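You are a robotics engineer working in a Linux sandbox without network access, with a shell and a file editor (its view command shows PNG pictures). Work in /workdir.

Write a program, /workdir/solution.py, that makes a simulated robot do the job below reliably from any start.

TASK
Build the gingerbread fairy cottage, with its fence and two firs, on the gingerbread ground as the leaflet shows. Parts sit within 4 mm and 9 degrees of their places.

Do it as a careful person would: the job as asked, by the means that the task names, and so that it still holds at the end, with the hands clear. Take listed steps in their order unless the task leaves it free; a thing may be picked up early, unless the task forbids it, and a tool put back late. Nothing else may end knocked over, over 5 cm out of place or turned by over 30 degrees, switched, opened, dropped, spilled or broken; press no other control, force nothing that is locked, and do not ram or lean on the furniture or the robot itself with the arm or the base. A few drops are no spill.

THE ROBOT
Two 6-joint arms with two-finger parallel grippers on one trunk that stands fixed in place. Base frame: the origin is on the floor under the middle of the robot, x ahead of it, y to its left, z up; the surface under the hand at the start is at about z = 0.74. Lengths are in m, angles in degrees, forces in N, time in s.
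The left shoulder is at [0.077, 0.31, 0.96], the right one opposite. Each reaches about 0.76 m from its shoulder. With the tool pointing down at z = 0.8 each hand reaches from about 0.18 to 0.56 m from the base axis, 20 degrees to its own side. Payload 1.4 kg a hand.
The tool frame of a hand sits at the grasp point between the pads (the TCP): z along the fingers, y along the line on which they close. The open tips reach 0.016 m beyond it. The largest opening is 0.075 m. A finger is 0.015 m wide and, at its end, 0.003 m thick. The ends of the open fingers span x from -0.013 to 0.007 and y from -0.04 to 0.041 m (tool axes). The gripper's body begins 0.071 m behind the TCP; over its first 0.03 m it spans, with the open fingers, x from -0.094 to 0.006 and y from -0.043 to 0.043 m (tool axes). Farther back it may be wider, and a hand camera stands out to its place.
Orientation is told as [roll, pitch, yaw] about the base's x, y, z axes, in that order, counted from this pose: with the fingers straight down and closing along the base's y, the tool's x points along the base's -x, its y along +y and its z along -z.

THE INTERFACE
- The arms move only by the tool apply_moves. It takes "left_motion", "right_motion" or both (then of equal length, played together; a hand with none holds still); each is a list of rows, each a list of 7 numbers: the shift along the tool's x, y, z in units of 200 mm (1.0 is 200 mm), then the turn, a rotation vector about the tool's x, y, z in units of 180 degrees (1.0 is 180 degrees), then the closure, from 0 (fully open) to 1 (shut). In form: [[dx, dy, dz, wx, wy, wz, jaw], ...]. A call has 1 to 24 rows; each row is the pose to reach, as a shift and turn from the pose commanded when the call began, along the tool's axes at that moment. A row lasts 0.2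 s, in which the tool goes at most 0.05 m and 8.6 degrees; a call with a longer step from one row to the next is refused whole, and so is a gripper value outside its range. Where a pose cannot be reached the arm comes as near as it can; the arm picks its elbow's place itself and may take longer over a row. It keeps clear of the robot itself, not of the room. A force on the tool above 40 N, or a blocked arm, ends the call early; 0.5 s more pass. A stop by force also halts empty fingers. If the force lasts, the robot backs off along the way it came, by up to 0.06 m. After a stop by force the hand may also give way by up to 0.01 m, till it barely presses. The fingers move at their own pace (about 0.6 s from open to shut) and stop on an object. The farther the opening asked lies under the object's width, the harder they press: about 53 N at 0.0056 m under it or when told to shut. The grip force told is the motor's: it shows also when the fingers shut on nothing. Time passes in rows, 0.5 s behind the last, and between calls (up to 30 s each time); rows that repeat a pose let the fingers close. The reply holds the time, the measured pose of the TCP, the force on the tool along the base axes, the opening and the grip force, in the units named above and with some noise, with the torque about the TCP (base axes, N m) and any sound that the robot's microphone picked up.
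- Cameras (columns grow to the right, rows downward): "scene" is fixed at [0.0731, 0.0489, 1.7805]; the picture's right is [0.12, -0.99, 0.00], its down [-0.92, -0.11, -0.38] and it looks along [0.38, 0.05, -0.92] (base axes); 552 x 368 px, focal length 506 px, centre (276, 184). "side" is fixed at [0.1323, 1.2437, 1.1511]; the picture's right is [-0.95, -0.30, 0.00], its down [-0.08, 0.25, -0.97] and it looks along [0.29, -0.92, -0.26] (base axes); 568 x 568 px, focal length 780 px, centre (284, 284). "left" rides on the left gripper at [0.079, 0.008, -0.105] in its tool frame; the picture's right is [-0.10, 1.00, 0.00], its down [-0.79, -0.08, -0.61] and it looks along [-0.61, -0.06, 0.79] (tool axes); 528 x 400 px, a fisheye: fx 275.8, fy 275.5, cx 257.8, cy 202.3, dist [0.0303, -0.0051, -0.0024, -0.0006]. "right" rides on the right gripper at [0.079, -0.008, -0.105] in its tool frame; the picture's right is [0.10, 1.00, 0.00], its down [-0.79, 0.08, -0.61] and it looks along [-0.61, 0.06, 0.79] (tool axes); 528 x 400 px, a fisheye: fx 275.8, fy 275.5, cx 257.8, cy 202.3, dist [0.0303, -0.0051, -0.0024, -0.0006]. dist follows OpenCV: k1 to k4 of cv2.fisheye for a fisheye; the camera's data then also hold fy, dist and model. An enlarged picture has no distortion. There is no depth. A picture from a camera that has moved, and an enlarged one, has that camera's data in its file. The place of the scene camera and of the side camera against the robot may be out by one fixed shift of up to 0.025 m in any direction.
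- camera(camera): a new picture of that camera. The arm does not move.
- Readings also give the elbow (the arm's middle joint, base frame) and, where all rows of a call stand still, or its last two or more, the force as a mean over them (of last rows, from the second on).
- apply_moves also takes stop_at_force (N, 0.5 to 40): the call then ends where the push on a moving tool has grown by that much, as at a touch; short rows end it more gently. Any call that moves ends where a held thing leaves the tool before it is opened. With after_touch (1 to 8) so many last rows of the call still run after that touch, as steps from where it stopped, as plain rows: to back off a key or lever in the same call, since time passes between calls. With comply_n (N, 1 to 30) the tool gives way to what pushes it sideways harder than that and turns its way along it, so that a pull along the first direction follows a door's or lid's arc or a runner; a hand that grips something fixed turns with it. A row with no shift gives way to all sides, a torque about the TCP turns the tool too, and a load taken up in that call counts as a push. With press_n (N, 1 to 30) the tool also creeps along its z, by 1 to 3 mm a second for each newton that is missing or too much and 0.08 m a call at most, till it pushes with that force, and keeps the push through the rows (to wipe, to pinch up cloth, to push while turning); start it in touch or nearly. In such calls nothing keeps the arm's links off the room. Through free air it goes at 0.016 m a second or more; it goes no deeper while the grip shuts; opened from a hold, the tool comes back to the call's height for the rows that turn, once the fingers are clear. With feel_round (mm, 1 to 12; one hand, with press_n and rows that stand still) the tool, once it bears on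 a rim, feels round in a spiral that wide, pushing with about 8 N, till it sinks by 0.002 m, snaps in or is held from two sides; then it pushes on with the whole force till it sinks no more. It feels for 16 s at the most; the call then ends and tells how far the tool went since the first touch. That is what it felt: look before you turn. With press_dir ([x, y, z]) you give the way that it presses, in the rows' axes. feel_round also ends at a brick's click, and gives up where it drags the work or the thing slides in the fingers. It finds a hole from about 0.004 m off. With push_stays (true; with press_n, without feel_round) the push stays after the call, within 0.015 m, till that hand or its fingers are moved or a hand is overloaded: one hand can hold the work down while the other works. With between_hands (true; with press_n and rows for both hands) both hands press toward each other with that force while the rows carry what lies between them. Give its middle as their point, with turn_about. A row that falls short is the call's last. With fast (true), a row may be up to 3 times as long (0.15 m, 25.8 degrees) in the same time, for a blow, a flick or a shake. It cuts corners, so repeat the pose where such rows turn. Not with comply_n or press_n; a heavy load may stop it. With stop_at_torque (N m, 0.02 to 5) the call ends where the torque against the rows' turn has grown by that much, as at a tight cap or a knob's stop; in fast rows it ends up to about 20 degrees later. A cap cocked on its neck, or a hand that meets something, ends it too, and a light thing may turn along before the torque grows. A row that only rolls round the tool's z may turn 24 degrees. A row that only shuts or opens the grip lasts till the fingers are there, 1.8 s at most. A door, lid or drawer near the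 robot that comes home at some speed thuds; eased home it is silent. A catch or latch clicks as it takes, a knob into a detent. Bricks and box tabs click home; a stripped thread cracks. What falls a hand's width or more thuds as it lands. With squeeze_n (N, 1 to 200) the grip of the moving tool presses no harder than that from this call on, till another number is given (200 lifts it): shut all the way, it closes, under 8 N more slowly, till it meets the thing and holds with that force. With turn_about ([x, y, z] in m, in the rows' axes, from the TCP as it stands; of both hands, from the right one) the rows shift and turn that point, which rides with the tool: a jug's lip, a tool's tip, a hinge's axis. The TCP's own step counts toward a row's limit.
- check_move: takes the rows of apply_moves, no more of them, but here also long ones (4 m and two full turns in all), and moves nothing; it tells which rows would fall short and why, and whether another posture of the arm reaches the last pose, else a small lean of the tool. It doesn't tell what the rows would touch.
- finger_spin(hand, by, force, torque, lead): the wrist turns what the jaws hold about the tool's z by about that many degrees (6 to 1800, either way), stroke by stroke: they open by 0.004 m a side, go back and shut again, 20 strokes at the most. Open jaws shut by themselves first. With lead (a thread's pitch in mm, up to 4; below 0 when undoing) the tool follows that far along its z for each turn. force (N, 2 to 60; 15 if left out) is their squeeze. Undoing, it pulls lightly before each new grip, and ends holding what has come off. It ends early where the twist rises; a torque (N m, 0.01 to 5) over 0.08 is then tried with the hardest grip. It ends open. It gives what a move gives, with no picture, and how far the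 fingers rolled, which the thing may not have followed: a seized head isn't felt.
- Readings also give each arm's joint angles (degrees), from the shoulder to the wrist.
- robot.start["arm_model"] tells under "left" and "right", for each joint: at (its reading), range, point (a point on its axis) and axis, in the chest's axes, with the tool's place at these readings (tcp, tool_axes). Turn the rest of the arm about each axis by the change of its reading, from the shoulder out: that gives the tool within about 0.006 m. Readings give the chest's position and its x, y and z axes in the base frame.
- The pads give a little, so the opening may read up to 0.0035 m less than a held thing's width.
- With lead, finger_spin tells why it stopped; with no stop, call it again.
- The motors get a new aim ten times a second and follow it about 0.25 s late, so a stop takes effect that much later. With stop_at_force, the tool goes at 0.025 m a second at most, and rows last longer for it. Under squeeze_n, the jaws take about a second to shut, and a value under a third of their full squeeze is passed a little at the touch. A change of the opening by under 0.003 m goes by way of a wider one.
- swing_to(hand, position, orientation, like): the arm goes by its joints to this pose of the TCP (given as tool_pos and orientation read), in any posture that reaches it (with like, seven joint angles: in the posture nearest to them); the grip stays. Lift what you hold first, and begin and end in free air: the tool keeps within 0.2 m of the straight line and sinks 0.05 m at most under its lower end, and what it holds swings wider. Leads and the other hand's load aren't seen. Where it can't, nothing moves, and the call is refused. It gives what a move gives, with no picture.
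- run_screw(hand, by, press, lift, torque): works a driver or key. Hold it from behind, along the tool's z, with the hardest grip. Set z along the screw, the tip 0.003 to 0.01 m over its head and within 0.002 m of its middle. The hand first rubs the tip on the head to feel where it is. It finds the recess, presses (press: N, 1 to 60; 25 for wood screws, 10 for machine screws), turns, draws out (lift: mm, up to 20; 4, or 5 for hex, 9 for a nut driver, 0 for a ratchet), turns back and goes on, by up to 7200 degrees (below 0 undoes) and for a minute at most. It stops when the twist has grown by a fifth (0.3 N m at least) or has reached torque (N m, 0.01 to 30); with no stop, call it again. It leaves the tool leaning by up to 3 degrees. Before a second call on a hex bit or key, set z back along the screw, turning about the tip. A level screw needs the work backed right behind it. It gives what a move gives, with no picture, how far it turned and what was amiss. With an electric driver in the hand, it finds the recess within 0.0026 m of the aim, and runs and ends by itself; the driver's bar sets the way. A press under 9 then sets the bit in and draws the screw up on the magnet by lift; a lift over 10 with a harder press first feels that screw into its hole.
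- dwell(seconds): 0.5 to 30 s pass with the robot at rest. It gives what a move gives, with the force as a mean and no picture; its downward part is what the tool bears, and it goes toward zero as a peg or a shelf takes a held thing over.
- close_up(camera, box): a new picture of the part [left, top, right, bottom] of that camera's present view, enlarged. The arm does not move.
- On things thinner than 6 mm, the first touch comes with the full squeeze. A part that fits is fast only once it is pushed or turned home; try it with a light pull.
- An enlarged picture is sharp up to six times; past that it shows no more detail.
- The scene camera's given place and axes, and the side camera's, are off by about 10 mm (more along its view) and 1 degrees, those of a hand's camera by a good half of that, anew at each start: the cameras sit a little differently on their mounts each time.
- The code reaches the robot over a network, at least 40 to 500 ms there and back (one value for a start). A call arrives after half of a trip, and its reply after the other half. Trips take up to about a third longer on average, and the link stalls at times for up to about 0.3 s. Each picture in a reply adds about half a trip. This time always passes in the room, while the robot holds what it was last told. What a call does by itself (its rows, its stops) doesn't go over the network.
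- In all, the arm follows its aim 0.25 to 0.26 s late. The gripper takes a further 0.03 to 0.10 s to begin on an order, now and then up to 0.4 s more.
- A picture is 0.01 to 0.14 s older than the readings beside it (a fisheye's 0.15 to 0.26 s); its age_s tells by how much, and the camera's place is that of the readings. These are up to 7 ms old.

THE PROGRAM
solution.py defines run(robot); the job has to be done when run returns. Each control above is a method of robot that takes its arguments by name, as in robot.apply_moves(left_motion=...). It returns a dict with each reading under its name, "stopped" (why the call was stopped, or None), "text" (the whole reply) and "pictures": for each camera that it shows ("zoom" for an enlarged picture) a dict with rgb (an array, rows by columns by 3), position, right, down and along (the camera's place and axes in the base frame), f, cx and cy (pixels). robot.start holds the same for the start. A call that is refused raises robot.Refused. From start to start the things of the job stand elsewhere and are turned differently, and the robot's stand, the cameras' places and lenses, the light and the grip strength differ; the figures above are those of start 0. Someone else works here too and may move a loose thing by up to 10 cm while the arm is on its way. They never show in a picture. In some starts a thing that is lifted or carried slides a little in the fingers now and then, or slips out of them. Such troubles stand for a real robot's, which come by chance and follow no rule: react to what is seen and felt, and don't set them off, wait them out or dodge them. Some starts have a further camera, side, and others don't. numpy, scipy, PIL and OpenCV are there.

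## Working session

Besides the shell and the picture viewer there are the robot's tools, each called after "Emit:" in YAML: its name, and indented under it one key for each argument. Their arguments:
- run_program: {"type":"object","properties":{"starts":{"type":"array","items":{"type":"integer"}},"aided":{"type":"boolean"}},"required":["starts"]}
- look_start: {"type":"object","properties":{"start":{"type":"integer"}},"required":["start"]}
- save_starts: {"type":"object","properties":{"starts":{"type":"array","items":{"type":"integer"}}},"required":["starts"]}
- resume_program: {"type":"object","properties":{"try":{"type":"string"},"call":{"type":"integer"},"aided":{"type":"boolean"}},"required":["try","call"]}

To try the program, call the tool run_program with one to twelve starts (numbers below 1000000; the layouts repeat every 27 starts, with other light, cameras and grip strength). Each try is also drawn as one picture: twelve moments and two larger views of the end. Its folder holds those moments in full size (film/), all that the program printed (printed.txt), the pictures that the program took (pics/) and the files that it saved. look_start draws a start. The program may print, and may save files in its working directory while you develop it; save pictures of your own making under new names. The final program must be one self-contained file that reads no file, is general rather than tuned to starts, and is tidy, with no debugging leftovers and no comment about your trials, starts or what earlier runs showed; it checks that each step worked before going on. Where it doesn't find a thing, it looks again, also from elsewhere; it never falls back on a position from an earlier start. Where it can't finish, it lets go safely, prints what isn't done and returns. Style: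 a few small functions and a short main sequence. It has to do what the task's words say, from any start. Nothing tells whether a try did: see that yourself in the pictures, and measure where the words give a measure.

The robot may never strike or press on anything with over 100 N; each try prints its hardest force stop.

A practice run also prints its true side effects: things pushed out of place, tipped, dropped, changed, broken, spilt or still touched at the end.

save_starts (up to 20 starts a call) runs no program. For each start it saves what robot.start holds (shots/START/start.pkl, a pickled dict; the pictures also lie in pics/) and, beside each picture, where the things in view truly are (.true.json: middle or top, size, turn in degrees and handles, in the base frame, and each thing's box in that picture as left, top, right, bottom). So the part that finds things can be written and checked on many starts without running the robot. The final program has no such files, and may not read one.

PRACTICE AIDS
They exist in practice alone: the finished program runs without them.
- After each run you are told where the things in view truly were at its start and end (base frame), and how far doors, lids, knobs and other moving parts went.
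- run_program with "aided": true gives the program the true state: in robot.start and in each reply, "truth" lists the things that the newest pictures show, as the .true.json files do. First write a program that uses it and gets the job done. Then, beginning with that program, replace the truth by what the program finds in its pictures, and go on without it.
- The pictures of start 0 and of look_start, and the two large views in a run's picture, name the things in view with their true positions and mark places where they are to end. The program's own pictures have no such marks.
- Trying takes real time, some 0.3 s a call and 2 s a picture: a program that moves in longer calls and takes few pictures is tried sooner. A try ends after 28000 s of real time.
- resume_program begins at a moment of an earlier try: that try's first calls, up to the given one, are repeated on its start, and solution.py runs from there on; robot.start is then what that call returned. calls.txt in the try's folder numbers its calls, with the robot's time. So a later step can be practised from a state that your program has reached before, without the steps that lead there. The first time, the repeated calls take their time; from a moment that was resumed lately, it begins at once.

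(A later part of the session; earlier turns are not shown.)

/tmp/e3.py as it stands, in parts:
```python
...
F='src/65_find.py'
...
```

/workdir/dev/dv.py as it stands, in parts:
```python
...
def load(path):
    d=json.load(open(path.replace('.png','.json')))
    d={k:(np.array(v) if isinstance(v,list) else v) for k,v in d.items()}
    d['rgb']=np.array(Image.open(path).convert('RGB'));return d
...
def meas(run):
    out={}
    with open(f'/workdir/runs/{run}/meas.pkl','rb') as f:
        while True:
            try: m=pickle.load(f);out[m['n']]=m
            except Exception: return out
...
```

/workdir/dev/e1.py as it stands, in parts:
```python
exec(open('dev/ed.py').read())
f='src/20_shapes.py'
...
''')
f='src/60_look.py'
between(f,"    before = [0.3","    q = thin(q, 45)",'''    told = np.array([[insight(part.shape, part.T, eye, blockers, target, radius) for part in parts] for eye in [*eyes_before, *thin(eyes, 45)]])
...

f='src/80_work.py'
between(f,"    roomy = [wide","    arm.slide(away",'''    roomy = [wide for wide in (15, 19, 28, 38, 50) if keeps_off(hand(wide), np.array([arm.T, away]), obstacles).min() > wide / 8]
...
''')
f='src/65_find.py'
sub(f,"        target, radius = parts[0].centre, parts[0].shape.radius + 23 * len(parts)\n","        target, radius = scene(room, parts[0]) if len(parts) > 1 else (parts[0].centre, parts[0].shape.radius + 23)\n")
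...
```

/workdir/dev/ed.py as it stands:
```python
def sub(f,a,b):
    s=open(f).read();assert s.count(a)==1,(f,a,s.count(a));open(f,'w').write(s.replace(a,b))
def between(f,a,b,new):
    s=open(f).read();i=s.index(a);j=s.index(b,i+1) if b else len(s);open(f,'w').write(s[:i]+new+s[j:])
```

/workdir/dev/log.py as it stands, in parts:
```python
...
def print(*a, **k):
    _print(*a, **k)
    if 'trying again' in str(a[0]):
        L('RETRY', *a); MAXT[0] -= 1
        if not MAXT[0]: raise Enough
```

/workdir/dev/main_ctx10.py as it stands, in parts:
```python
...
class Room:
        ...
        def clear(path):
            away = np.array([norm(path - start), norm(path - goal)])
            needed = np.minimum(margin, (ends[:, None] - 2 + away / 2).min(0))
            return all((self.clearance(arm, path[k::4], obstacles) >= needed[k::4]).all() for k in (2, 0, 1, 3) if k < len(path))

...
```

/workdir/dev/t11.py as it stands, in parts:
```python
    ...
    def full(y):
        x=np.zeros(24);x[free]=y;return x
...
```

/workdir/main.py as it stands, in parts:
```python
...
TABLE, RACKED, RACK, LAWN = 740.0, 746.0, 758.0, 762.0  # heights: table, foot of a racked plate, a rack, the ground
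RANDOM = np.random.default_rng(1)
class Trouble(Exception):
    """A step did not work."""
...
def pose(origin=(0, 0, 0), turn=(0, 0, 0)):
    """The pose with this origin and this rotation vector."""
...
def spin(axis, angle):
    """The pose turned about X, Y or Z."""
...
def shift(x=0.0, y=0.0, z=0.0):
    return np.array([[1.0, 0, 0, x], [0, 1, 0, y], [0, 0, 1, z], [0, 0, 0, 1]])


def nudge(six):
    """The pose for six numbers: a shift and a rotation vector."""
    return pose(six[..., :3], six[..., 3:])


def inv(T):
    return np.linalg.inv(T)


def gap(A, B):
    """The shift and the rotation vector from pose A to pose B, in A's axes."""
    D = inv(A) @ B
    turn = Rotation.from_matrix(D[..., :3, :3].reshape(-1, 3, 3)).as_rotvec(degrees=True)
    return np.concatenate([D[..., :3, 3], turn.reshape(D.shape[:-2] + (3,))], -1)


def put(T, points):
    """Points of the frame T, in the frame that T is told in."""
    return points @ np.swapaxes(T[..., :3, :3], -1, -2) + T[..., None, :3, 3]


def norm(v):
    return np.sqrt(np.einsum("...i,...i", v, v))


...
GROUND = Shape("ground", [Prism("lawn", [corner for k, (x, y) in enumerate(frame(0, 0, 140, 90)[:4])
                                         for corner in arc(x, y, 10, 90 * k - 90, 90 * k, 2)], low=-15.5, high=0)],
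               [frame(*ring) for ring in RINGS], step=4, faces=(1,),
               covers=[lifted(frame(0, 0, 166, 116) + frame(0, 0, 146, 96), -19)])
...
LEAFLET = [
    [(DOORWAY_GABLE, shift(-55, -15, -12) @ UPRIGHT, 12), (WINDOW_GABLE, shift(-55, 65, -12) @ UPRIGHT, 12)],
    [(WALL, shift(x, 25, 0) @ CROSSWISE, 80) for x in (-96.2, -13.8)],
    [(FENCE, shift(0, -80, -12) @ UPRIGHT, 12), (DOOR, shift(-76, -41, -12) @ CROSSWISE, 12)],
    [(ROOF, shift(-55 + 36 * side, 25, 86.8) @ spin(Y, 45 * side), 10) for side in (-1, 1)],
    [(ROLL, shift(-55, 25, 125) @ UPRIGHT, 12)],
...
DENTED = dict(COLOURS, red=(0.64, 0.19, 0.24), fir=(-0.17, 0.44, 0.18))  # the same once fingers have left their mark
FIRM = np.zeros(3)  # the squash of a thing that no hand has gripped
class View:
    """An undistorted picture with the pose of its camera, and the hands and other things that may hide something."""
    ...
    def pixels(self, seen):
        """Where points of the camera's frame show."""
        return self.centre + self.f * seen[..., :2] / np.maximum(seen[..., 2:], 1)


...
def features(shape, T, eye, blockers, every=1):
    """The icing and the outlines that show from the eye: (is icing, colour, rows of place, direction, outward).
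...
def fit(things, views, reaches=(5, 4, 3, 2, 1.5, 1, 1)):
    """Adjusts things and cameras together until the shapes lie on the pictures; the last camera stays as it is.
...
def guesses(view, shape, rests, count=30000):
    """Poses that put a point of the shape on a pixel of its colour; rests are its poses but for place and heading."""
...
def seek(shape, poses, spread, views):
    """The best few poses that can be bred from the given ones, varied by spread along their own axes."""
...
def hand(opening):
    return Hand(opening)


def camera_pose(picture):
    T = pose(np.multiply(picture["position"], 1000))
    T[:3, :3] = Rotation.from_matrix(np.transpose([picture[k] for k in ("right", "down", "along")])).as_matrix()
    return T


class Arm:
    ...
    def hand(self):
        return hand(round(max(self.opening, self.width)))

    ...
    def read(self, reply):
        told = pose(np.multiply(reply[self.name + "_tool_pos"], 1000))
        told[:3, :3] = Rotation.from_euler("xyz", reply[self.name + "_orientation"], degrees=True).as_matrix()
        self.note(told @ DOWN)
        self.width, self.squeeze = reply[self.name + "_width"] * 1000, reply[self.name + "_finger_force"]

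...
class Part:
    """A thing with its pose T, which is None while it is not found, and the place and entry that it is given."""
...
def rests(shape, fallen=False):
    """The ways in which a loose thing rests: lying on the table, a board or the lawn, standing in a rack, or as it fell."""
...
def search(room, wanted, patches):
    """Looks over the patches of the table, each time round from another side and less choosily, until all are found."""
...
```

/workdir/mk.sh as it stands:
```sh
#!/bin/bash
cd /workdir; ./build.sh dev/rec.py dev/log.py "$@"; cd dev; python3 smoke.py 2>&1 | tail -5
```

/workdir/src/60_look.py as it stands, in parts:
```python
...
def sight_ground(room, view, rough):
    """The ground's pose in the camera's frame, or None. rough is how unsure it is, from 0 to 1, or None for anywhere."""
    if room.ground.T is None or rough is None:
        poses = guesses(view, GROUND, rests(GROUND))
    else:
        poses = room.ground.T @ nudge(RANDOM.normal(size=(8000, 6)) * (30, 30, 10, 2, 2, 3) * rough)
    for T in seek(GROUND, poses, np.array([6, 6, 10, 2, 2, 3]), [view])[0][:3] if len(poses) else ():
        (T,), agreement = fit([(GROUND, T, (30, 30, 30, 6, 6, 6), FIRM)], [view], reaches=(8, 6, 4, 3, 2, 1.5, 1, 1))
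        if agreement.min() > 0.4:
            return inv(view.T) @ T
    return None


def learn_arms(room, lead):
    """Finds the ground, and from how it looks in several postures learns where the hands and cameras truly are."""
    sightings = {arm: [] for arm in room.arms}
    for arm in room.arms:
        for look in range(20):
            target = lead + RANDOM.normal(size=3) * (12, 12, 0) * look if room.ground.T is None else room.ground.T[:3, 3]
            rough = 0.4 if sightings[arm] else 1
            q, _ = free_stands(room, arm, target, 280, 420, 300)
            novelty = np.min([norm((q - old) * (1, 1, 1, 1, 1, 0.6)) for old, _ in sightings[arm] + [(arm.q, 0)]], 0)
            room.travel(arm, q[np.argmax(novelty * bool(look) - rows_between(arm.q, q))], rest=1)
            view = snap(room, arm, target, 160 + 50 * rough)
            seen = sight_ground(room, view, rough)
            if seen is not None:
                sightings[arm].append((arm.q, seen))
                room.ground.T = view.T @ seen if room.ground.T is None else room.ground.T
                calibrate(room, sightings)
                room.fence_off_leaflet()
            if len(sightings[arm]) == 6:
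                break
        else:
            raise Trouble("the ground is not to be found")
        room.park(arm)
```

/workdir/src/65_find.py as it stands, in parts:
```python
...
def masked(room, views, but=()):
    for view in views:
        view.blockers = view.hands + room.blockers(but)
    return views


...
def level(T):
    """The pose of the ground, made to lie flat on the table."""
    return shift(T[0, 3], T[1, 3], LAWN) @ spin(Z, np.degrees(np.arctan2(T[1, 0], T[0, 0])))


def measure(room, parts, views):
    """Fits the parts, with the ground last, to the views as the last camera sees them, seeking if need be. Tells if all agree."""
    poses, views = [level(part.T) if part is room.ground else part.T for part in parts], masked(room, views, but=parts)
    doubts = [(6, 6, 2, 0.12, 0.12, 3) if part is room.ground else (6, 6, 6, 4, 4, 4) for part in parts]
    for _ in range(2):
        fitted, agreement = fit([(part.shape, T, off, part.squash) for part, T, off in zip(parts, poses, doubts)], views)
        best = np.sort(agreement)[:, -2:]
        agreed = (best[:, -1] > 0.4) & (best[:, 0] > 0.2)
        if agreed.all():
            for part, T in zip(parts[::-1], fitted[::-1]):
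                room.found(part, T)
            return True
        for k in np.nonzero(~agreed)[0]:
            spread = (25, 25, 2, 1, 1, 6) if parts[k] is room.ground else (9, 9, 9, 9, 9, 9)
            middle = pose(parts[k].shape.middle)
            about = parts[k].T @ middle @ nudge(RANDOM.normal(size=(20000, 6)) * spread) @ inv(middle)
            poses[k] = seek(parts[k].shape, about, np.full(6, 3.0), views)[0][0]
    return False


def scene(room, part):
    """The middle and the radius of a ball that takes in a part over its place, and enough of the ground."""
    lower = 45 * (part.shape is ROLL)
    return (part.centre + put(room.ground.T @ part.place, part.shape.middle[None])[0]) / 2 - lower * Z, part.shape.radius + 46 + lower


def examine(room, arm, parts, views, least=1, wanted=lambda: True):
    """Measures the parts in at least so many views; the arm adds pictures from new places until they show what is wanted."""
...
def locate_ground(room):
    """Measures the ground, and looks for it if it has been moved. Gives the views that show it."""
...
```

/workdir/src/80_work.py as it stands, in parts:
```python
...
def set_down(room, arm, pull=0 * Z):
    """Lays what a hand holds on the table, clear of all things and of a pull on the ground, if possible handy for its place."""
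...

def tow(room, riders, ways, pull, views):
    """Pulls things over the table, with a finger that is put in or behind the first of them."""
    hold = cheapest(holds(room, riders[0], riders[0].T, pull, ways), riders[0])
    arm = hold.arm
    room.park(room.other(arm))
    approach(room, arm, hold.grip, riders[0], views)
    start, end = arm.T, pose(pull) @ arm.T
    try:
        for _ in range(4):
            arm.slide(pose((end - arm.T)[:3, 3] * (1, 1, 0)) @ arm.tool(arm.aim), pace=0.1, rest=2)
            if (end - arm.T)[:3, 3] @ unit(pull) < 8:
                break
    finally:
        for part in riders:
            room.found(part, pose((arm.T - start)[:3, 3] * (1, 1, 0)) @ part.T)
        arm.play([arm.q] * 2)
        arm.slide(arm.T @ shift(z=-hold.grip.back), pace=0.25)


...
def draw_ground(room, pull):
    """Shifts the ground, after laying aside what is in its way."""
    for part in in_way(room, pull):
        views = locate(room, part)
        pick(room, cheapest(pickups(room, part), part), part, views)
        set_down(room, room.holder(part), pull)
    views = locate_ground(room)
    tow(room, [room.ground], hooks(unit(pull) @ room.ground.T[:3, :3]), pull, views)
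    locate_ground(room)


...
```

```bash
cd /workdir && ./lg 029_start29 "RETRY" 170 | grep -v " plan " | grep -v "pose [^g]" | head -24; ./lg 029_start27 "pull" 170 | grep -v " plan " | head -24;  ./lg 029_start30 "pull" 170 | grep -v " plan " | head -14; cat dev/st.py; ls runs/029_start34 runs/029_start34/pics | head -30
```

```text
 87 245 RETRY the ground is no longer where it was; trying again
 87 245 pull [-180.5 -60 0.] [540 174.9] -176
 89 279 measure True [89] ground [0.67] moved [85 31.1 0.8 0.8 -1 0.2]
 91 283 measure True [89, 91] ground [0.78 0.85] moved [2 -1.1 -0.2 -0.7 0.9 0.1]
 94 289 stroke passed 1.3 sq 75.0/0 tool [-0.7 0.4 1.3 0 -0.1 0.2] F [0.3, 0.3, 0.8]
 99 306 towed ground [-180.5 -60 0.] [231.2 80.5 753.7] [array([0 , 0.2, 0.3, -0.2, 0 , -0.]), array([-0.3, 0.3, -0.4, 0 , 0.4, -0.2])]
 101 309 measure False [101] ground [0.] moved [0 0 0 0 0 -0.]
 103 316 measure False [103, 101] ground [0 0.] moved [0 0 0 0 0 -0.]
 105 321 measure False [105, 103, 101] ground [0 0 0.] moved [0 0 0 0 0 -0.]
 115 337 locate_ground TROUBLE the ground is not to be found
 115 337 RETRY the ground is not to be found; trying again
 115 337 pull [128.3 20 0.] [231.3 80.5] -176
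 117 373 measure False [117] ground [0.] moved [0 0 0 0 0 -0.]
 119 377 measure False [119, 117] ground [0 0.] moved [0 0 0 0 0 -0.]
 121 380 measure False [121, 119, 117] ground [0 0 0.] moved [0 0 0 0 0 -0.]
 131 396 locate_ground TROUBLE the ground is not to be found
 131 396 RETRY the ground is not to be found; trying again
 131 396 pull [128.3 20 0.] [231.3 80.5] -176
 133 430 measure False [133] ground [0.] moved [0 0 0 0 0 -0.]
 135 434 measure False [135, 133] ground [0 0.] moved [0 0 0 0 0 -0.]
 137 437 measure False [137, 135, 133] ground [0 0 0.] moved [0 0 0 0 0 -0.]
 147 454 locate_ground TROUBLE the ground is not to be found
 147 454 RETRY the ground is not to be found; trying again
 147 454 STATE drawn
 83 199 pull [-109 -20 0.] [469 72.8] -9
 85 231 measure True [85] ground [0.91] moved [0 -1.4 0.5 -0.1 0 -0.2]
 88 239 measure False [85, 88] ground [0.49 0.03] moved [0 0 0 0 0 0.]
 88 239 approach TROUBLE the ground is no longer where it was
 88 239 tow TROUBLE the ground is no longer where it was
 88 239 RETRY the ground is no longer where it was; trying again
 88 239 pull [-108.8 -20 0.] [468.8 71.4] -9
 90 272 measure True [90] ground [0.8] moved [-60.8 -9.6 -0.5 0.1 0.4 -0.2]
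 93 280 measure True [90, 93] ground [0.82 0.73] moved [-1.2 -2.2 -0.9 -0.1 -0.5 0.]
 96 286 stroke passed 1.4 sq 75.0/0 tool [0.1 0.2 1.4 0.1 0 -0.1] F [0.7, 2.3, 0.0]
 103 300 tow TROUBLE the right arm was stopped: right hand out of reach, approached as far as the arm can
 103 300 RETRY the right arm was stopped: right hand out of reach, approached as far as the arm can; trying again
 103 300 pull [48.1 -20 0.] [311.9 61.6] -9
 105 333 measure True [105] ground [0.66] moved [60.6 13.7 -0.7 0 -0.3 -2.1]
 108 340 measure True [105, 108] ground [0.66 0.79] moved [-1.4 1.1 2.4 0.1 0.3 -0.3]
 111 345 stroke passed -5.7 sq 75.2/0 tool [-0.9 3.1 -5.7 -0.9 -0.1 -0.1] F [-2.5, 0.7, 2.6]
 112 348 stroke passed 1.6 sq 75.2/0 tool [1.2 -1.8 1.6 0.5 0.2 0.3] F [-1.6, -0.6, 0.4]
 113 351 stroke passed 2.4 sq 75.2/0 tool [1.5 -1.5 2.4 0.6 0 -0.] F [-2.2, -0.6, -0.6]
 117 361 tow TROUBLE the right arm is at the end of its reach
 117 361 RETRY the right arm is at the end of its reach; trying again
 117 361 pull [-51.1 0 0.] [411.1 55.] -11
 119 393 measure True [119] ground [0.6] moved [-6.1 -2.2 -0.4 -0.1 0 1.2]
 122 397 measure True [119, 122] ground [0.6 0.5] moved [-3.5 0.2 -0.9 0.1 0 -0.]
 125 403 stroke passed 1.2 sq 75.2/0 tool [-0.7 0.5 1.2 -0.3 -0.2 -0.3] F [-0.9, -1.1, 1.4]
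 111 285 pull [-110.8 -40 0.] [470.8 124.8] 11
 113 319 measure True [113] ground [0.7] moved [1.4 -1.1 -0.5 -0.1 -0.1 0.1]
 116 326 measure True [113, 116] ground [0.71 0.56] moved [-4.1 2 0 0 0.1 -0.2]
 119 332 stroke passed -0.3 sq 75.1/0 tool [-1 -1 -0.3 0.4 -0.1 0.] F [-1.4, 0.4, 3.0]
 124 346 towed ground [-110.8 -40 0.] [360 79.8 753.5] [array([0.1, 0.6, -0.3, 0.4, 0.2, 0.2]), array([0.1, 0.2, 0 , 0.1, 0.2, 0.3])]
 126 349 measure True [126] ground [0.47] moved [2.5 0.3 1.9 0.1 0 1.]
 126 349 pull [0 0 0.] [362.4 80.5] 12
 126 349 STATE drawn
 128 383 measure True [128] doorway gable [0.76] moved [-0.7 0.4 1 0 0 -0.]
 130 387 measure True [128, 130] doorway gable [0.76 0.67] moved [1.9 0.2 -0.3 0.1 -0.5 0.]
 133 393 stroke passed 0.4 sq 37.0/0 tool [0.1 0.1 0.4 0 -0.1 0.] F [-1.3, -0.1, 0.3]
 134 396 stroke passed -0.1 sq 37.0/0 tool [-0.4 -0.4 0 -0.1 -0.2 0.] F [-1.0, 0.1, 1.0]
 138 404 clasp 31 -> 34.8 0.1
 141 409 let_go left 36
from fake import *
import collections
np.set_printoptions(precision=1,suppress=True,linewidth=220)
def room_at(run,call):
    s=pickle.load(open(f'/workdir/runs/{run}/state{call}.pkl','rb'));room=M.Room(Fake(0))
    for a,d,k in zip(room.arms,s['arms'],s['loads']): a.__dict__.update(d);a.load=None if k is None else room.parts[k]
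    room.ground.T,room.leaflet,room.handled=s['ground'],s['leaflet'],s['colours'] is True or s['colours']==DENTED
    for p,e in zip(room.parts,s['parts']):
        vars(p).update(e)
        if p.place is not None: p.place=next(pl for st in LEAFLET for _,pl,_ in st if np.allclose(pl,p.place))
    if 'table' in s: room.racks,room.boards,room.table=s['racks'],s['boards'],s['table']
    return room
def view_at(room,C,n,target):
    p=pic(C[n]);arm=room.arms[C[n][1]['camera']=='right'];arm.load=None;arm.note(camera_pose(p)@inv(arm.told_mount))
    v=View(p,arm.T@arm.mount,np.array(target),[(hand(75),arm.T)],DENTED if room.handled else COLOURS);v.rgb=p['rgb'];return v
def replay(run,call,held=None):
    "room at a call: last state, then measured poses, arms as read; held=(arm index, part index, clasp call)"
    import glob
    st=max(n for n in(int(f.split('state')[-1][:-4]) for f in glob.glob(f'/workdir/runs/{run}/state*.pkl')) if n<=call)
    room=room_at(run,st);C=[];f=open(f'/workdir/runs/{run}/calls.pkl','rb')
    for n in range(call+1):
        name,kw,d=pickle.load(f);d.pop('pictures');C.append(d)
    def arms_at(n):
        d=next(d for d in C[n::-1] if 'left_width' in d)
        for a in room.arms: a.read(d);a.aim=a.q;a.opening=a.width
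    f=open(f'/workdir/runs/{run}/meas.pkl','rb');ms=[]
    while True:
        try: m=pickle.load(f)
        except EOFError: break
        if st<m['n']<=call and m['ok']: ms.append(m)
    if held:
        arm,part=room.arms[held[0]],room.parts[held[1]]
        m=[m for m in ms if m['names'][0]==part.shape.name][-1];arms_at(max(held[2],m['n']));part.T=m['after'][0];arm.load,arm.grasp=part,inv(part.T)@arm.T
    arms_at(call);return room
runs/029_start34:
calls.pkl
calls.txt
film
film.png
log.txt
meas.pkl
pics
printed.txt
solution.py
state110.pkl
state153.pkl
state68.pkl

runs/029_start34/pics:
000_left.json
000_left.png
000_right.json
000_right.png
000_scene.json
000_scene.png
000_side.json
000_side.png
006_scene.json
006_scene.png
008_zoom.json
008_zoom.png
011_zoom.json
011_zoom.png
014_zoom.json
```

```bash
cd /workdir/dev && cat rec.py | head -40; cat > t68.py <<'EOF'
"when things truly jumped: RUN [name]"
from st import *
def calls(run,pics=False):
    C=[];f=open(f'/workdir/runs/{run}/calls.pkl','rb')
    while True:
        try: name,kw,d=pickle.load(f)
        except EOFError: return C
        if not pics: d.pop('pictures',None)
        C.append((name,kw,d))
if __name__=='__main__':
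  for run in sys.argv[2:]:
    C=calls(run);last=None;print(run)
    for n,(name,kw,d) in enumerate(C):
        for t in d.get('truth') or ():
            if sys.argv[1] in t['name']:
                c=np.r_[np.array(t['centre'])*1e3,t['yaw'],t.get('tilt',0)]
                if last is None or abs(c-last).max()>2.5: print('  ',n,c);last=c
EOF
python3 t68.py ground 029_start27 029_start29 029_start30 029_start31 029_start34 029_start40
```

```text
# ======== development only
import pickle, time, os, traceback
LOG = []
class Spy:
    def __init__(s, robot):
        s.robot = robot; s.start = robot.start; s.Refused = robot.Refused; s.truth = {}; s.n = 0; s.t = 0; s.wait = 0; s.last = robot.start
        s.f = open('calls.pkl', 'wb'); s.note(robot.start, 'start', {})
    def note(s, r, name, kw):
        d = {k: v for k, v in r.items() if k != 'pictures'}
        d['pictures'] = {k: {**p, 'rgb': cv2.imencode('.png', np.uint8(p['rgb']))[1]} for k, p in r.get('pictures', {}).items()}
        pickle.dump((name, kw, d), s.f); s.f.flush(); s.t = r.get('t', s.t)
        if 'truth' in r: s.truth = r['truth']
        if 'left_width' in r: s.last = r
    def __getattr__(s, name):
        def call(**kw):
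            r = getattr(s.robot, name)(**kw); s.n += 1; s.note(r, name, kw); return r
        return call
def truth_pose(t):
    n = t['name']; c = np.array(t['centre']) * 1e3; yaw = t.get('yaw', 0)
    if 'ground' in n: return GROUND, pose((c[0], c[1], LAWN)) @ spin(Z, yaw)
    if 'roof' in n and 'board' not in n: return ROOF, pose(c - (0, 0, 9)) @ spin(Z, yaw)
    if 'roll' in n: return ROLL, pose(c) @ spin(Z, yaw) @ spin(X, 90)
    for key, shape in (('doorway', DOORWAY_GABLE), ('window', WINDOW_GABLE), ('wall', WALL), ('cottage door', DOOR), ('fence', FENCE), ('forked', FORK), ('pointed', POINT)):
        if key in n: return shape, pose(c) @ spin(Z, yaw) @ spin(X, 90 - t['tilt']) @ pose(-shape.middle)
    return None, None
029_start27
   0 [470.  77. 751.  -9.   0.]
   87 [407.  74. 751.  -9.   0.]
   97 [391.  73. 751. -10.   0.]
   98 [374.  72. 751. -11.   0.]
   114 [379.  69. 751. -11.   0.]
   115 [393.  62. 751. -10.   0.]
   126 [390.  61. 751. -10.   0.]
   127 [367.  60. 751. -10.   0.]
029_start29
   0 [ 537.  172.  751. -176.    0.]
   86 [ 482.  147.  751. -176.    0.]
   87 [ 469.  142.  751. -176.    0.]
   88 [ 455.  136.  751. -176.    0.]
   95 [ 412.  114.  751. -175.    0.]
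   96 [ 327.   79.  751. -175.    0.]
   97 [-19. 372.  37. -37. 172.]
   98 [-10. 401.  11. -26. 180.]
029_start30
   0 [470. 125. 751.  11.   0.]
   120 [445. 112. 751.  12.   0.]
   121 [399.  91. 751.  12.   0.]
   122 [375.  83. 751.  11.   0.]
029_start31
   0 [522.  49. 751. -90.   0.]
   253 [509.  48. 751. -90.   0.]
   254 [462.  52. 751. -89.   0.]
   255 [423.  59. 751. -89.   0.]
029_start34
   0 [495.  99. 751. -95.   0.]
029_start40
   0 [514.  94. 751. -90.   0.]
   119 [471.  81. 751. -90.   0.]
   120 [412.  65. 751. -90.   0.]
   121 [390.  62. 751. -90.   0.]
```

```bash
cd /workdir/dev && cat dv.py | head -40; cat > hs.py <<'EOF'
"harness: rebuild the measures of a run"
from t68 import *
import cv2
SH={s.name:s for s in [GROUND]+[s for st in LEAFLET for s,_,_ in st]}
def measures(run):
    f=open(f'/workdir/runs/{run}/meas.pkl','rb');ms=[]
    while True:
        try: ms.append(pickle.load(f))
        except EOFError: return ms
def picture(C,n):
    p=dict(next(iter(C[n][2]['pictures'].values())));p['rgb']=cv2.imdecode(p['rgb'],-1);return p
def views_of(C,m):
    out=[]
    for call,T,rng,bl in m['views']:
        p=picture(C,call);v=View(p,T,T[:3,3]+T[:3,2]*rng,[(SH[s] if isinstance(s,str) else hand(s),B) for s,B in bl],DENTED);v.rgb=p['rgb'];v.call=call;out.append(v)
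    return out
def true_at(C,n,name):
    for d in C[n::-1]:
        for t in d[2].get('truth') or ():
            if name in t['name']: return t
def true_ground(C,n):
    t=true_at(C,n,'ground');return shift(t['centre'][0]*1e3,t['centre'][1]*1e3,LAWN)@spin(Z,t['yaw'])
class R0:
    "room stand-in for measure"
    def __init__(s,m):
        s.parts=[Part(SH[n],T) for n,T in zip(m['names'],m['before'])]
        for p,q in zip(s.parts,m['squash']): p.squash=q
        s.ground=next((p for p in s.parts if p.shape is GROUND),None)
    def blockers(s,but): return []
    def found(s,p,T): p.T=T
def draw(v,things,size=500):
    im=np.ascontiguousarray(v.rgb[:,:,::-1]).astype('u1');k=size/im.shape[1];im=cv2.resize(im,None,fx=k,fy=k)
    for (shape,T),col in zip(things,[(0,0,255),(255,0,0),(0,255,255),(255,0,255)]*4):
        for ic,c,rows in features(shape,T,v.T[:3,3],[(shape,T)]):
            for x,y in v.pixels(put(inv(v.T)@T,rows[:,0]))*k:
                if abs(x)+abs(y)<1e4: cv2.circle(im,(int(x),int(y)),1,col,-1)
    cv2.putText(im,str(getattr(v,'call','')),(5,18),0,.6,(255,255,255),2);return im
def sheet(name,ims,cols=4):
    h=max(i.shape[0] for i in ims);w=max(i.shape[1] for i in ims);ims=[np.pad(i,((0,h-i.shape[0]),(0,w-i.shape[1]),(0,0))) for i in ims]
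    ims+=[ims[0]*0]*(-len(ims)%cols);cv2.imwrite(f'/workdir/v/{name}.png',np.vstack([np.hstack(ims[k:k+cols]) for k in range(0,len(ims),cols)]))
EOF
cat > t69.py <<'EOF'
"ground agreement against its true error"
from hs import *
for run in sys.argv[1:]:
    C=calls(run);f=open(f'/workdir/runs/{run}/log.txt').read().split('\n');rows=[]
    import re
    for m in measures(run):
        if m['ok'] and m['names'][-1]=='ground':
            l=next(l for l in f if re.match(rf' *{m["n"]} .*measure True',l));ag=np.array(re.search(r'ground \[([^\]]*)\]',l).group(1).split(),float)
            e=gap(true_ground(C,m['n']),m['after'][-1]);rows.append((ag.max(),norm(e[:2]),abs(e[5]),m['n']))
    r=np.array(rows);print(run,len(r),'agreement pct',np.percentile(r[:,0],(0,10,50,90)).round(2).tolist(),'err pct',np.percentile(r[:,1],(50,90,100)), 'bad',[(int(n),round(float(a),2),round(float(e))) for a,e,y,n in r if e>8 or y>3][:8])
EOF
python3 t69.py 029_start{27,29,30,31,34,35,40}
```

```text
import sys,json,pickle,time
sys.path.insert(0,'/workdir')
import main as M
from main import *
from PIL import Image
np.set_printoptions(precision=2,suppress=True,linewidth=170)
def load(path):
    d=json.load(open(path.replace('.png','.json')))
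    d={k:(np.array(v) if isinstance(v,list) else v) for k,v in d.items()}
    d['rgb']=np.array(Image.open(path).convert('RGB'));return d
def camT(p):
    R=np.c_[p['right'],p['down'],p['along']];u,_,v=np.linalg.svd(R)
    T=np.eye(4);T[:3,:3]=u@v;T[:3,3]=np.array(p['position'])*1e3;return T
def save(f,im): Image.fromarray(np.uint8(im)).save(f)
def tile(ims,cols,f=None):
    h=max(i.shape[0] for i in ims);w=max(i.shape[1] for i in ims);rows=-(-len(ims)//cols)
    o=np.zeros((h*rows,w*cols,3),np.uint8)
    for k,i in enumerate(ims): o[k//cols*h:k//cols*h+i.shape[0],k%cols*w:k%cols*w+i.shape[1]]=i
    if f: save(f,o)
    return o
def rectify(rgb,view,T,xr,yr,z,s=6,lines=(),gridstep=10,gain=1.4):
    xs=np.arange(xr[0],xr[1],1/s)+.5/s;ys=np.arange(yr[1],yr[0],-1/s)-.5/s
    A,B=np.meshgrid(xs,ys)
    uv=view.pixels(put(inv(view.T)@T,np.stack([A,B,0*A+z],-1))).astype(np.float32)
    im=np.uint8(np.clip(cv2.remap(rgb,uv[...,0],uv[...,1],cv2.INTER_CUBIC)*gain,0,255))
    o=im.copy()
    if gridstep:
      for x in range(int(np.ceil(xr[0]/gridstep))*gridstep,int(xr[1]),gridstep):
        u=int((x-xr[0])*s);cv2.line(o,(u,0),(u,im.shape[0]),(0,255,255),1)
      for y in range(int(np.ceil(yr[0]/gridstep))*gridstep,int(yr[1]),gridstep):
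        v=int((yr[1]-y)*s);cv2.line(o,(0,v),(im.shape[1],v),(0,255,255),1)
      im=cv2.addWeighted(im,.7,o,.3,0)
      for x in range(int(np.ceil(xr[0]/10))*10,int(xr[1]),10): cv2.putText(im,str(x),(int((x-xr[0])*s)+1,10),0,.4,(0,0,255))
      for y in range(int(np.ceil(yr[0]/10))*10,int(yr[1]),10): cv2.putText(im,str(y),(0,int((yr[1]-y)*s)-2),0,.4,(0,0,255))
    for p in lines:
        cv2.circle(im,(int(((p[0]-xr[0])*s-.5)*8),int(((yr[1]-p[1])*s-.5)*8)),10,(0,80,255),-1,cv2.LINE_AA,3)
    return im
def overlay(rgb,view,items,scale=1):
    im=cv2.resize(np.uint8(rgb),None,fx=scale,fy=scale,interpolation=cv2.INTER_CUBIC)
    for shape,T in items:
029_start27 63 agreement pct [0.41, 0.6, 0.69, 0.81] err pct [ 4.6  6.8 13.6] bad [(119, 0.6, 14), (122, 0.6, 10), (131, 0.44, 14), (146, 0.41, 11)]
029_start29 3 agreement pct [0.67, 0.7, 0.82, 0.84] err pct [3.3 4.  4.2] bad []
029_start30 45 agreement pct [0.46, 0.47, 0.77, 0.84] err pct [ 1.8 12.3 12.8] bad [(126, 0.47, 13), (143, 0.46, 10), (157, 0.47, 12), (165, 0.46, 12), (171, 0.47, 12), (177, 0.47, 13), (183, 0.47, 12), (189, 0.48, 12)]
029_start31 52 agreement pct [0.64, 0.7, 0.78, 0.85] err pct [1.4 3.2 3.8] bad []
029_start34 26 agreement pct [0.41, 0.41, 0.43, 0.44] err pct [5.8 8.4 9.4] bad [(114, 0.43, 9), (117, 0.43, 9), (125, 0.42, 5), (127, 0.43, 8), (135, 0.42, 5), (137, 0.42, 8), (145, 0.41, 7), (147, 0.41, 9)]
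029_start35 43 agreement pct [0.62, 0.66, 0.73, 0.83] err pct [3.5 4.5 5.8] bad []
029_start40 62 agreement pct [0.58, 0.63, 0.73, 0.82] err pct [3.7 5.9 6.4] bad []
```

```bash
cd /workdir/dev && cat > t70.py <<'EOF'
from hs import *
run='029_start34';C=calls(run,True)
ns=[n for n,c in enumerate(C) if c[0]=='close_up'][:4];ims=[]
for n in ns:
    p=picture(C,n);v=View(p,camera_pose(p),np.array([495,99,762.]));v.rgb=p['rgb'];v.call=n
    for rep in range(2):
        P,r=seek(GROUND,guesses(v,GROUND,rests(GROUND)),np.array([6,6,10,2,2,3]),[v]);out=[]
        for T,rr in zip(P,r):
            (F,),ag=fit([(GROUND,T,(30,30,30,6,6,6),FIRM)],[v],reaches=(8,6,4,3,2,1.5,1,1));out.append(f'{F[:3,3]} {np.degrees(np.arctan2(F[1,0],F[0,0])):.0f} r{rr:.2f} a{ag[0,0]:.2f}')
        print(n,*out[:4],sep=' | ')
    ims.append(draw(v,[(GROUND,P[0])],400))
sheet('g34',ims)
EOF
python3 t70.py; sed -n '/^class Shape/,/^def /p' ../src/20_shapes.py
```

```text
7 | [507.4 102.  781.1] -97 r1.20 a0.80 | [507.4 102.  781.1] -97 r1.20 a0.80 | [507.4 102.  781.1] -97 r1.20 a0.80 | [507.4 102.  781.1] -97 r1.18 a0.80
7 | [507.4 102.  781.1] -97 r1.18 a0.80 | [507.4 102.  781.1] -97 r1.18 a0.80 | [507.4 102.  781.1] -97 r1.17 a0.80 | [507.4 102.  781.1] -97 r1.12 a0.80
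9 | [518.2  78.6 700.9] 83 r0.87 a0.24 | [517.8  78.6 701.5] 83 r0.87 a0.24 | [510.3  77.8 713.9] 84 r0.87 a0.22
9 | [484.1  73.  799.8] -95 r1.14 a0.90 | [484.1  73.  799.8] -95 r1.12 a0.90 | [484.1  73.  799.8] -95 r1.10 a0.90 | [484.1  73.  799.8] -95 r1.09 a0.90
11 | [478.4  61.1 763.6] -96 r1.26 a0.88 | [478.4  61.1 763.6] -96 r1.26 a0.88 | [478.4  61.1 763.6] -96 r1.26 a0.88 | [478.4  61.2 763.7] -96 r1.21 a0.89
11 | [478.4  61.1 763.6] -96 r1.28 a0.88 | [478.4  61.1 763.7] -96 r1.27 a0.89 | [478.4  61.1 763.7] -96 r1.25 a0.89 | [478.4  61.1 763.6] -96 r1.20 a0.88
14 | [518.3  96.4 772.3] -96 r1.13 a0.90 | [518.3  96.4 772.3] -96 r1.13 a0.90 | [518.3  96.4 772.3] -96 r1.13 a0.90 | [518.3  96.4 772.3] -96 r1.09 a0.90
14 | [518.3  96.4 772.3] -96 r1.16 a0.90 | [518.3  96.4 772.3] -96 r1.16 a0.90 | [518.3  96.4 772.3] -96 r1.16 a0.90 | [518.3  96.4 772.3] -96 r1.15 a0.90
class Shape:
    """Prisms, with lines of icing on the faces of the first.

    spans are where fingers that come from a face can hold it: x, y, the direction they close in, and the width.
    necks are where fingers that come from the top can hold it by two edges: x, y and the width.
    covers are flat polygons that stand for it in a picture.
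    """

    def __init__(self, name, prisms, icing=(), spans=(), necks=(), covers=None, step=2.5, faces=(-1, 1)):
        self.name, self.prisms, self.spans, self.necks, body = name, prisms, spans, necks, prisms[0]
        self.covers = [lifted(body.loops[0], z) for z in (body.low, body.high)] if covers is None else covers
        self.colour = body.colour
        self.edges = [prism.edges(step) for prism in prisms]
        self.icing = np.zeros((0, 3, 3))  # place, direction, normal of the face
        for line in icing:
            points, ways = along(line, step)
            for face in faces:
                rows = [lifted(points, face * (body.high + BEAD)), lifted(ways, 0), np.tile(face * Z, (len(points), 1))]
                self.icing = np.r_[self.icing, np.stack(rows, 1)]
        self.cloud = np.concatenate([e[::2, 0] for e in self.edges] + [prism.faces(8) for prism in prisms])
        self.middle = (self.cloud.min(0) + self.cloud.max(0)).round() / 2
        self.radius = norm(self.cloud - self.middle).max()
        self.probes = self.face_probes() if icing else self.rod_probes()

    def face_probes(self):
        body = self.prisms[0]
        face, icing = (points[points[:, 2] > body.high - 1] for points in (body.faces(4), self.icing[:, 0]))
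        plain = face[norm(face[:, None] - icing).min(1) > 4]
        edges = self.edges[0][self.edges[0][:, 3, 2] > 0.5]
        around = edges[:, 0] + 7 * edges[:, 2]
        alone = 1.5 if self.colour == "red" else 0.4  # other parts may show behind one of their own colour
        groups = [(plain, (1, 0, -1)), (icing, (0, 0, 1.5)), (around[body.rim(around) > 5], (-alone, 0, 0))]
        return probes(groups + [(prism.faces(3), (0, 0.5, 0)) for prism in self.prisms[1:]])

    def rod_probes(self):
        end = self.prisms[0].high
        length = np.linspace(2 - end, end - 2, 25)
        return probes([(grid((-3, 3), (0,), length), (2.2, 0, 0)), (grid((-12, 12), (0,), length), (-2.2, 0, 0)),
                       (grid((0,), (0,), (-end - 9, -end - 5, end + 5, end + 9)), (-0.6, 0, 0))])

    def distance(self, points):
        return np.min([prism.distance(points) for prism in self.prisms], 0)


def mirrored(*half):
```

View /workdir/v/g34.png

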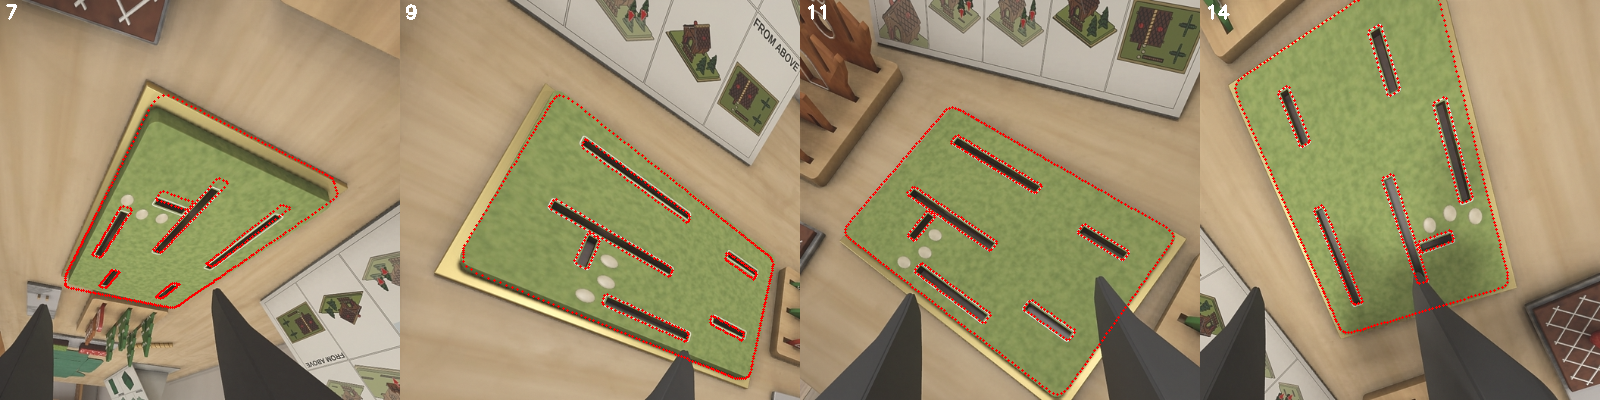

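```bash
cd /workdir && python3 - <<'EOF'
exec(open('dev/ed.py').read())
f='src/60_look.py'
between(f,'    if room.ground.T is None or rough is None:','def learn_arms','''    best, seen = 0.5, None
    for _ in range(3):
        if room.ground.T is None or rough is None:
            poses = guesses(view, GROUND, rests(GROUND))
        else:
            poses = room.ground.T @ nudge(RANDOM.normal(size=(8000, 6)) * (30, 30, 10, 2, 2, 3) * rough)
        for T in seek(GROUND, poses, np.array([6, 6, 10, 2, 2, 3]), [view])[0][:2] if len(poses) and best < 0.65 else ():
            (T,), agreement = fit([(GROUND, T, (30, 30, 30, 6, 6, 6), FIRM)], [view], reaches=(8, 6, 4, 3, 2, 1.5, 1, 1))
            if agreement.min() > best:
                best, seen = agreement.min(), inv(view.T) @ T
    return seen


''')
f='src/65_find.py'
between(f,'def measure(','def scene(','''def measure(room, parts, views):
    """Fits the parts, with the ground last, to the views as the last camera sees them. Tells if all agree.

    What agrees poorly is sought anew nearby. The ground has to agree well for that, as its like slots half fit one another.
    """
    poses, views = [level(part.T) if part is room.ground else part.T for part in parts], masked(room, views, but=parts)
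    doubts = [(6, 6, 2, 0.12, 0.12, 3) if part is room.ground else (6, 6, 6, 4, 4, 4) for part in parts]
    results = []
    for again in True, False:
        fitted, agreement = fit([(part.shape, T, off, part.squash) for part, T, off in zip(parts, poses, doubts)], views)
        second, best = np.sort(agreement)[:, -2:].T[[0, -1]]
        if min(best) > 0.4 and min(second) > 0.2:
            results.append((agreement.sum(), fitted))
        doubted = np.nonzero((best < [0.62 if part is room.ground else 0.4 for part in parts]) | (second < 0.2))[0]
        if not (again and len(doubted)):
            break
        for k in doubted:
            spread = (25, 25, 2, 1, 1, 4) if parts[k] is room.ground else (9, 9, 9, 9, 9, 9)
            middle = pose(parts[k].shape.middle)
            about = parts[k].T @ middle @ nudge(RANDOM.normal(size=(20000, 6)) * spread) @ inv(middle)
            poses[k] = seek(parts[k].shape, about, np.full(6, 3.0), views)[0][0]
    for part, T in zip(parts[::-1], max(results, key=lambda result: result[0])[1][::-1]) if results else ():
        room.found(part, T)
    return bool(results)


''')
f='src/80_work.py'
sub(f,'''    views = locate_ground(room)
    tow(room, [room.ground]''','''    start, views = room.ground.centre, locate_ground(room)
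    if norm(room.ground.centre - start) > 15:
        raise Trouble("the ground has moved")
    tow(room, [room.ground]''')
sub(f,'''pull, views)
    locate_ground(room)

''','''pull, views)

''')
sub(f,'''    for _ in range(4):
        try:
            for arm in room.arms:
                if arm.load:
                    set_down(room, arm)
''','''    for attempt in range(6):
        try:
            for arm in room.arms:
                if arm.load:
                    set_down(room, arm)
            if attempt:
                locate_ground(room)
''')
EOF
./mk.sh; cd dev; cat > t71.py <<'EOF'
"rerun measures: RUN call..."
from hs import *
run=sys.argv[1];C=calls(run,True);ms={m['n']:m for m in measures(run)}
_f=M.fit;AG=[]
def fit(*a,**k): r=_f(*a,**k);AG.append(r[1].round(2).tolist());return r
M.fit=fit;M.masked=lambda room,views,but:views
for n in map(int,sys.argv[2:]):
    m=ms[n];r=R0(m);AG.clear();t=time.time();ok=measure(r,r.parts,views_of(C,m))
    print(n,ok,AG,f'{time.time()-t:.1f}s','old',gap(true_ground(C,n),m['after'][-1]),'new',gap(true_ground(C,n),r.parts[-1].T))
EOF
python3 t71.py 029_start30 126 143 157 171; python3 t71.py 029_start27 119 122 131 146; python3 - <<'EOF'
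from hs import *
C=calls('029_start27')
for n in range(95,104): print(n,C[n][0],C[n][2].get('right_tool_pos'),C[n][2].get('right_orientation'),C[n][2].get('right_joint angles'),[k for k in C[n][2] if 'reach' in k])
print(C[100][2]['text'][:600])
EOF
```

```text
end t=45 calls=17 cpu=4 built=0 
126 True [[[0.47]], [[0.71]]] 0.8s old [-12.8  -0.1   1.3   0.1   0.1   1. ] new [-0.1 -1.   0.3 -0.   0.6  0.5]
143 True [[[0.46]], [[0.67]]] 0.6s old [-10.2  -0.6   0.1   0.    0.    0.5] new [ 2.3 -0.8  0.2 -0.5  0.4  0.2]
157 True [[[0.79, 0.66], [0.39, 0.47]], [[0.78, 0.68], [0.55, 0.62]]] 1.0s old [-12.1  -1.9  -1.5   0.    0.1   0.4] new [-0.7 -1.8 -0.9  0.   0.6  0.3]
171 True [[[0.86, 0.68], [0.47, 0.37]], [[0.87, 0.67], [0.08, 0.23]]] 1.2s old [-11.7  -1.6  -1.3  -0.    0.1   0.4] new [-11.7  -1.6  -1.3  -0.    0.1   0.4]
119 True [[[0.6]], [[0.85]]] 0.4s old [12.7 -4.9  0.4 -0.1  0.  -0.2] new [ 0.3 -4.5  0.8 -0.1  0.  -0.2]
122 True [[[0.6, 0.5]], [[0.86, 0.76]]] 0.8s old [ 9.2 -4.6 -0.5  0.   0.  -0.2] new [-3.1 -4.4 -0.3 -0.4  0.4 -0. ]
131 True [[[0.44]], [[0.21]]] 0.7s old [-12.8  -4.3   2.3  -0.1   0.   -0.1] new [-12.8  -4.3   2.3  -0.1   0.   -0.1]
146 True [[[0.69, 0.73], [0.38, 0.41]], [[0.69, 0.73], [0.5, 0.49]]] 1.0s old [-10.3  -4.5  -1.9   0.    0.1  -0.5] new [ 0.6 -4.5 -2.1  1.2  0.7 -0.7]
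95 apply_moves [0.3546, 0.0594, 0.7988] [-11.3, -4.3, 81.1] [56.0, 52.2, 0.0, 71.0, 48.1, 98.4, -25.4] []
96 apply_moves [0.3556, 0.0583, 0.7827] [-11.6, -3.9, 81.1] [55.9, 53.8, 0.0, 72.0, 45.7, 98.8, -25.4] []
97 apply_moves [0.3276, 0.0581, 0.7924] [-17.2, -8.0, 80.8] [60.1, 45.0, 0.0, 87.0, 34.4, 103.3, -21.0] []
98 apply_moves [0.2656, 0.0565, 0.7942] [-14.9, -8.5, 81.2] [66.5, 39.2, 0.0, 96.2, 32.5, 102.2, -14.9] []
99 apply_moves [0.2561, 0.0533, 0.794] [-14.2, -8.9, 81.2] [67.2, 37.9, 0.0, 98.5, 31.5, 101.7, -14.1] ['right hand out of reach, approached as far as the arm can']
100 dwell [0.2559, 0.0532, 0.7939] [-14.2, -8.8, 81.2] [67.3, 37.9, 0.0, 98.5, 31.6, 101.7, -14.1] []
101 swing_to [0.259, 0.0524, 0.7949] [-14.8, -8.6, 81.2] [67.1, 37.9, 0.0, 98.3, 31.8, 102.3, -14.3] []
102 apply_moves [0.2597, 0.0519, 0.7952] [-14.9, -8.6, 81.1] [67.0, 37.9, 0.0, 98.3, 31.8, 102.3, -14.3] []
103 apply_moves [0.252, 0.0484, 0.8224] [-14.6, -8.2, 81.2] [67.7, 34.2, 0.0, 97.6, 36.9, 102.4, -13.6] []
t: 296.6
left_tool_pos: [0.2626, 0.468, 1.1067]
left_orientation: [13.0, -21.3, 2.2]
left_contact_force: [-0.2, 0.5, 0.8]
left_mean force: [0.43, 0.03, 0.19]
left_moment: [0.0, 0.01, -0.02]
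left_width: 0.0752
left_finger_force: 0.1
left_joint angles: [-34.9, -9.9, 0.0, 85.0, 80.1, 89.9, -30.2]
left_elbow: [0.0394, 0.2854, 1.22]
right_tool_pos: [0.2559, 0.0532, 0.7939]
right_orientation: [-14.2, -8.8, 81.2]
right_contact_force: [3.1, 1.6, 5.5]
right_mean force: [2.57, 2.17, 4.41]
right_moment: [0.01, 0.1, 0.0]
right_width: 0.0747
right_finger_force: 0.1
right_joint angles: [67.3, 37.9, 0.0, 98.
```

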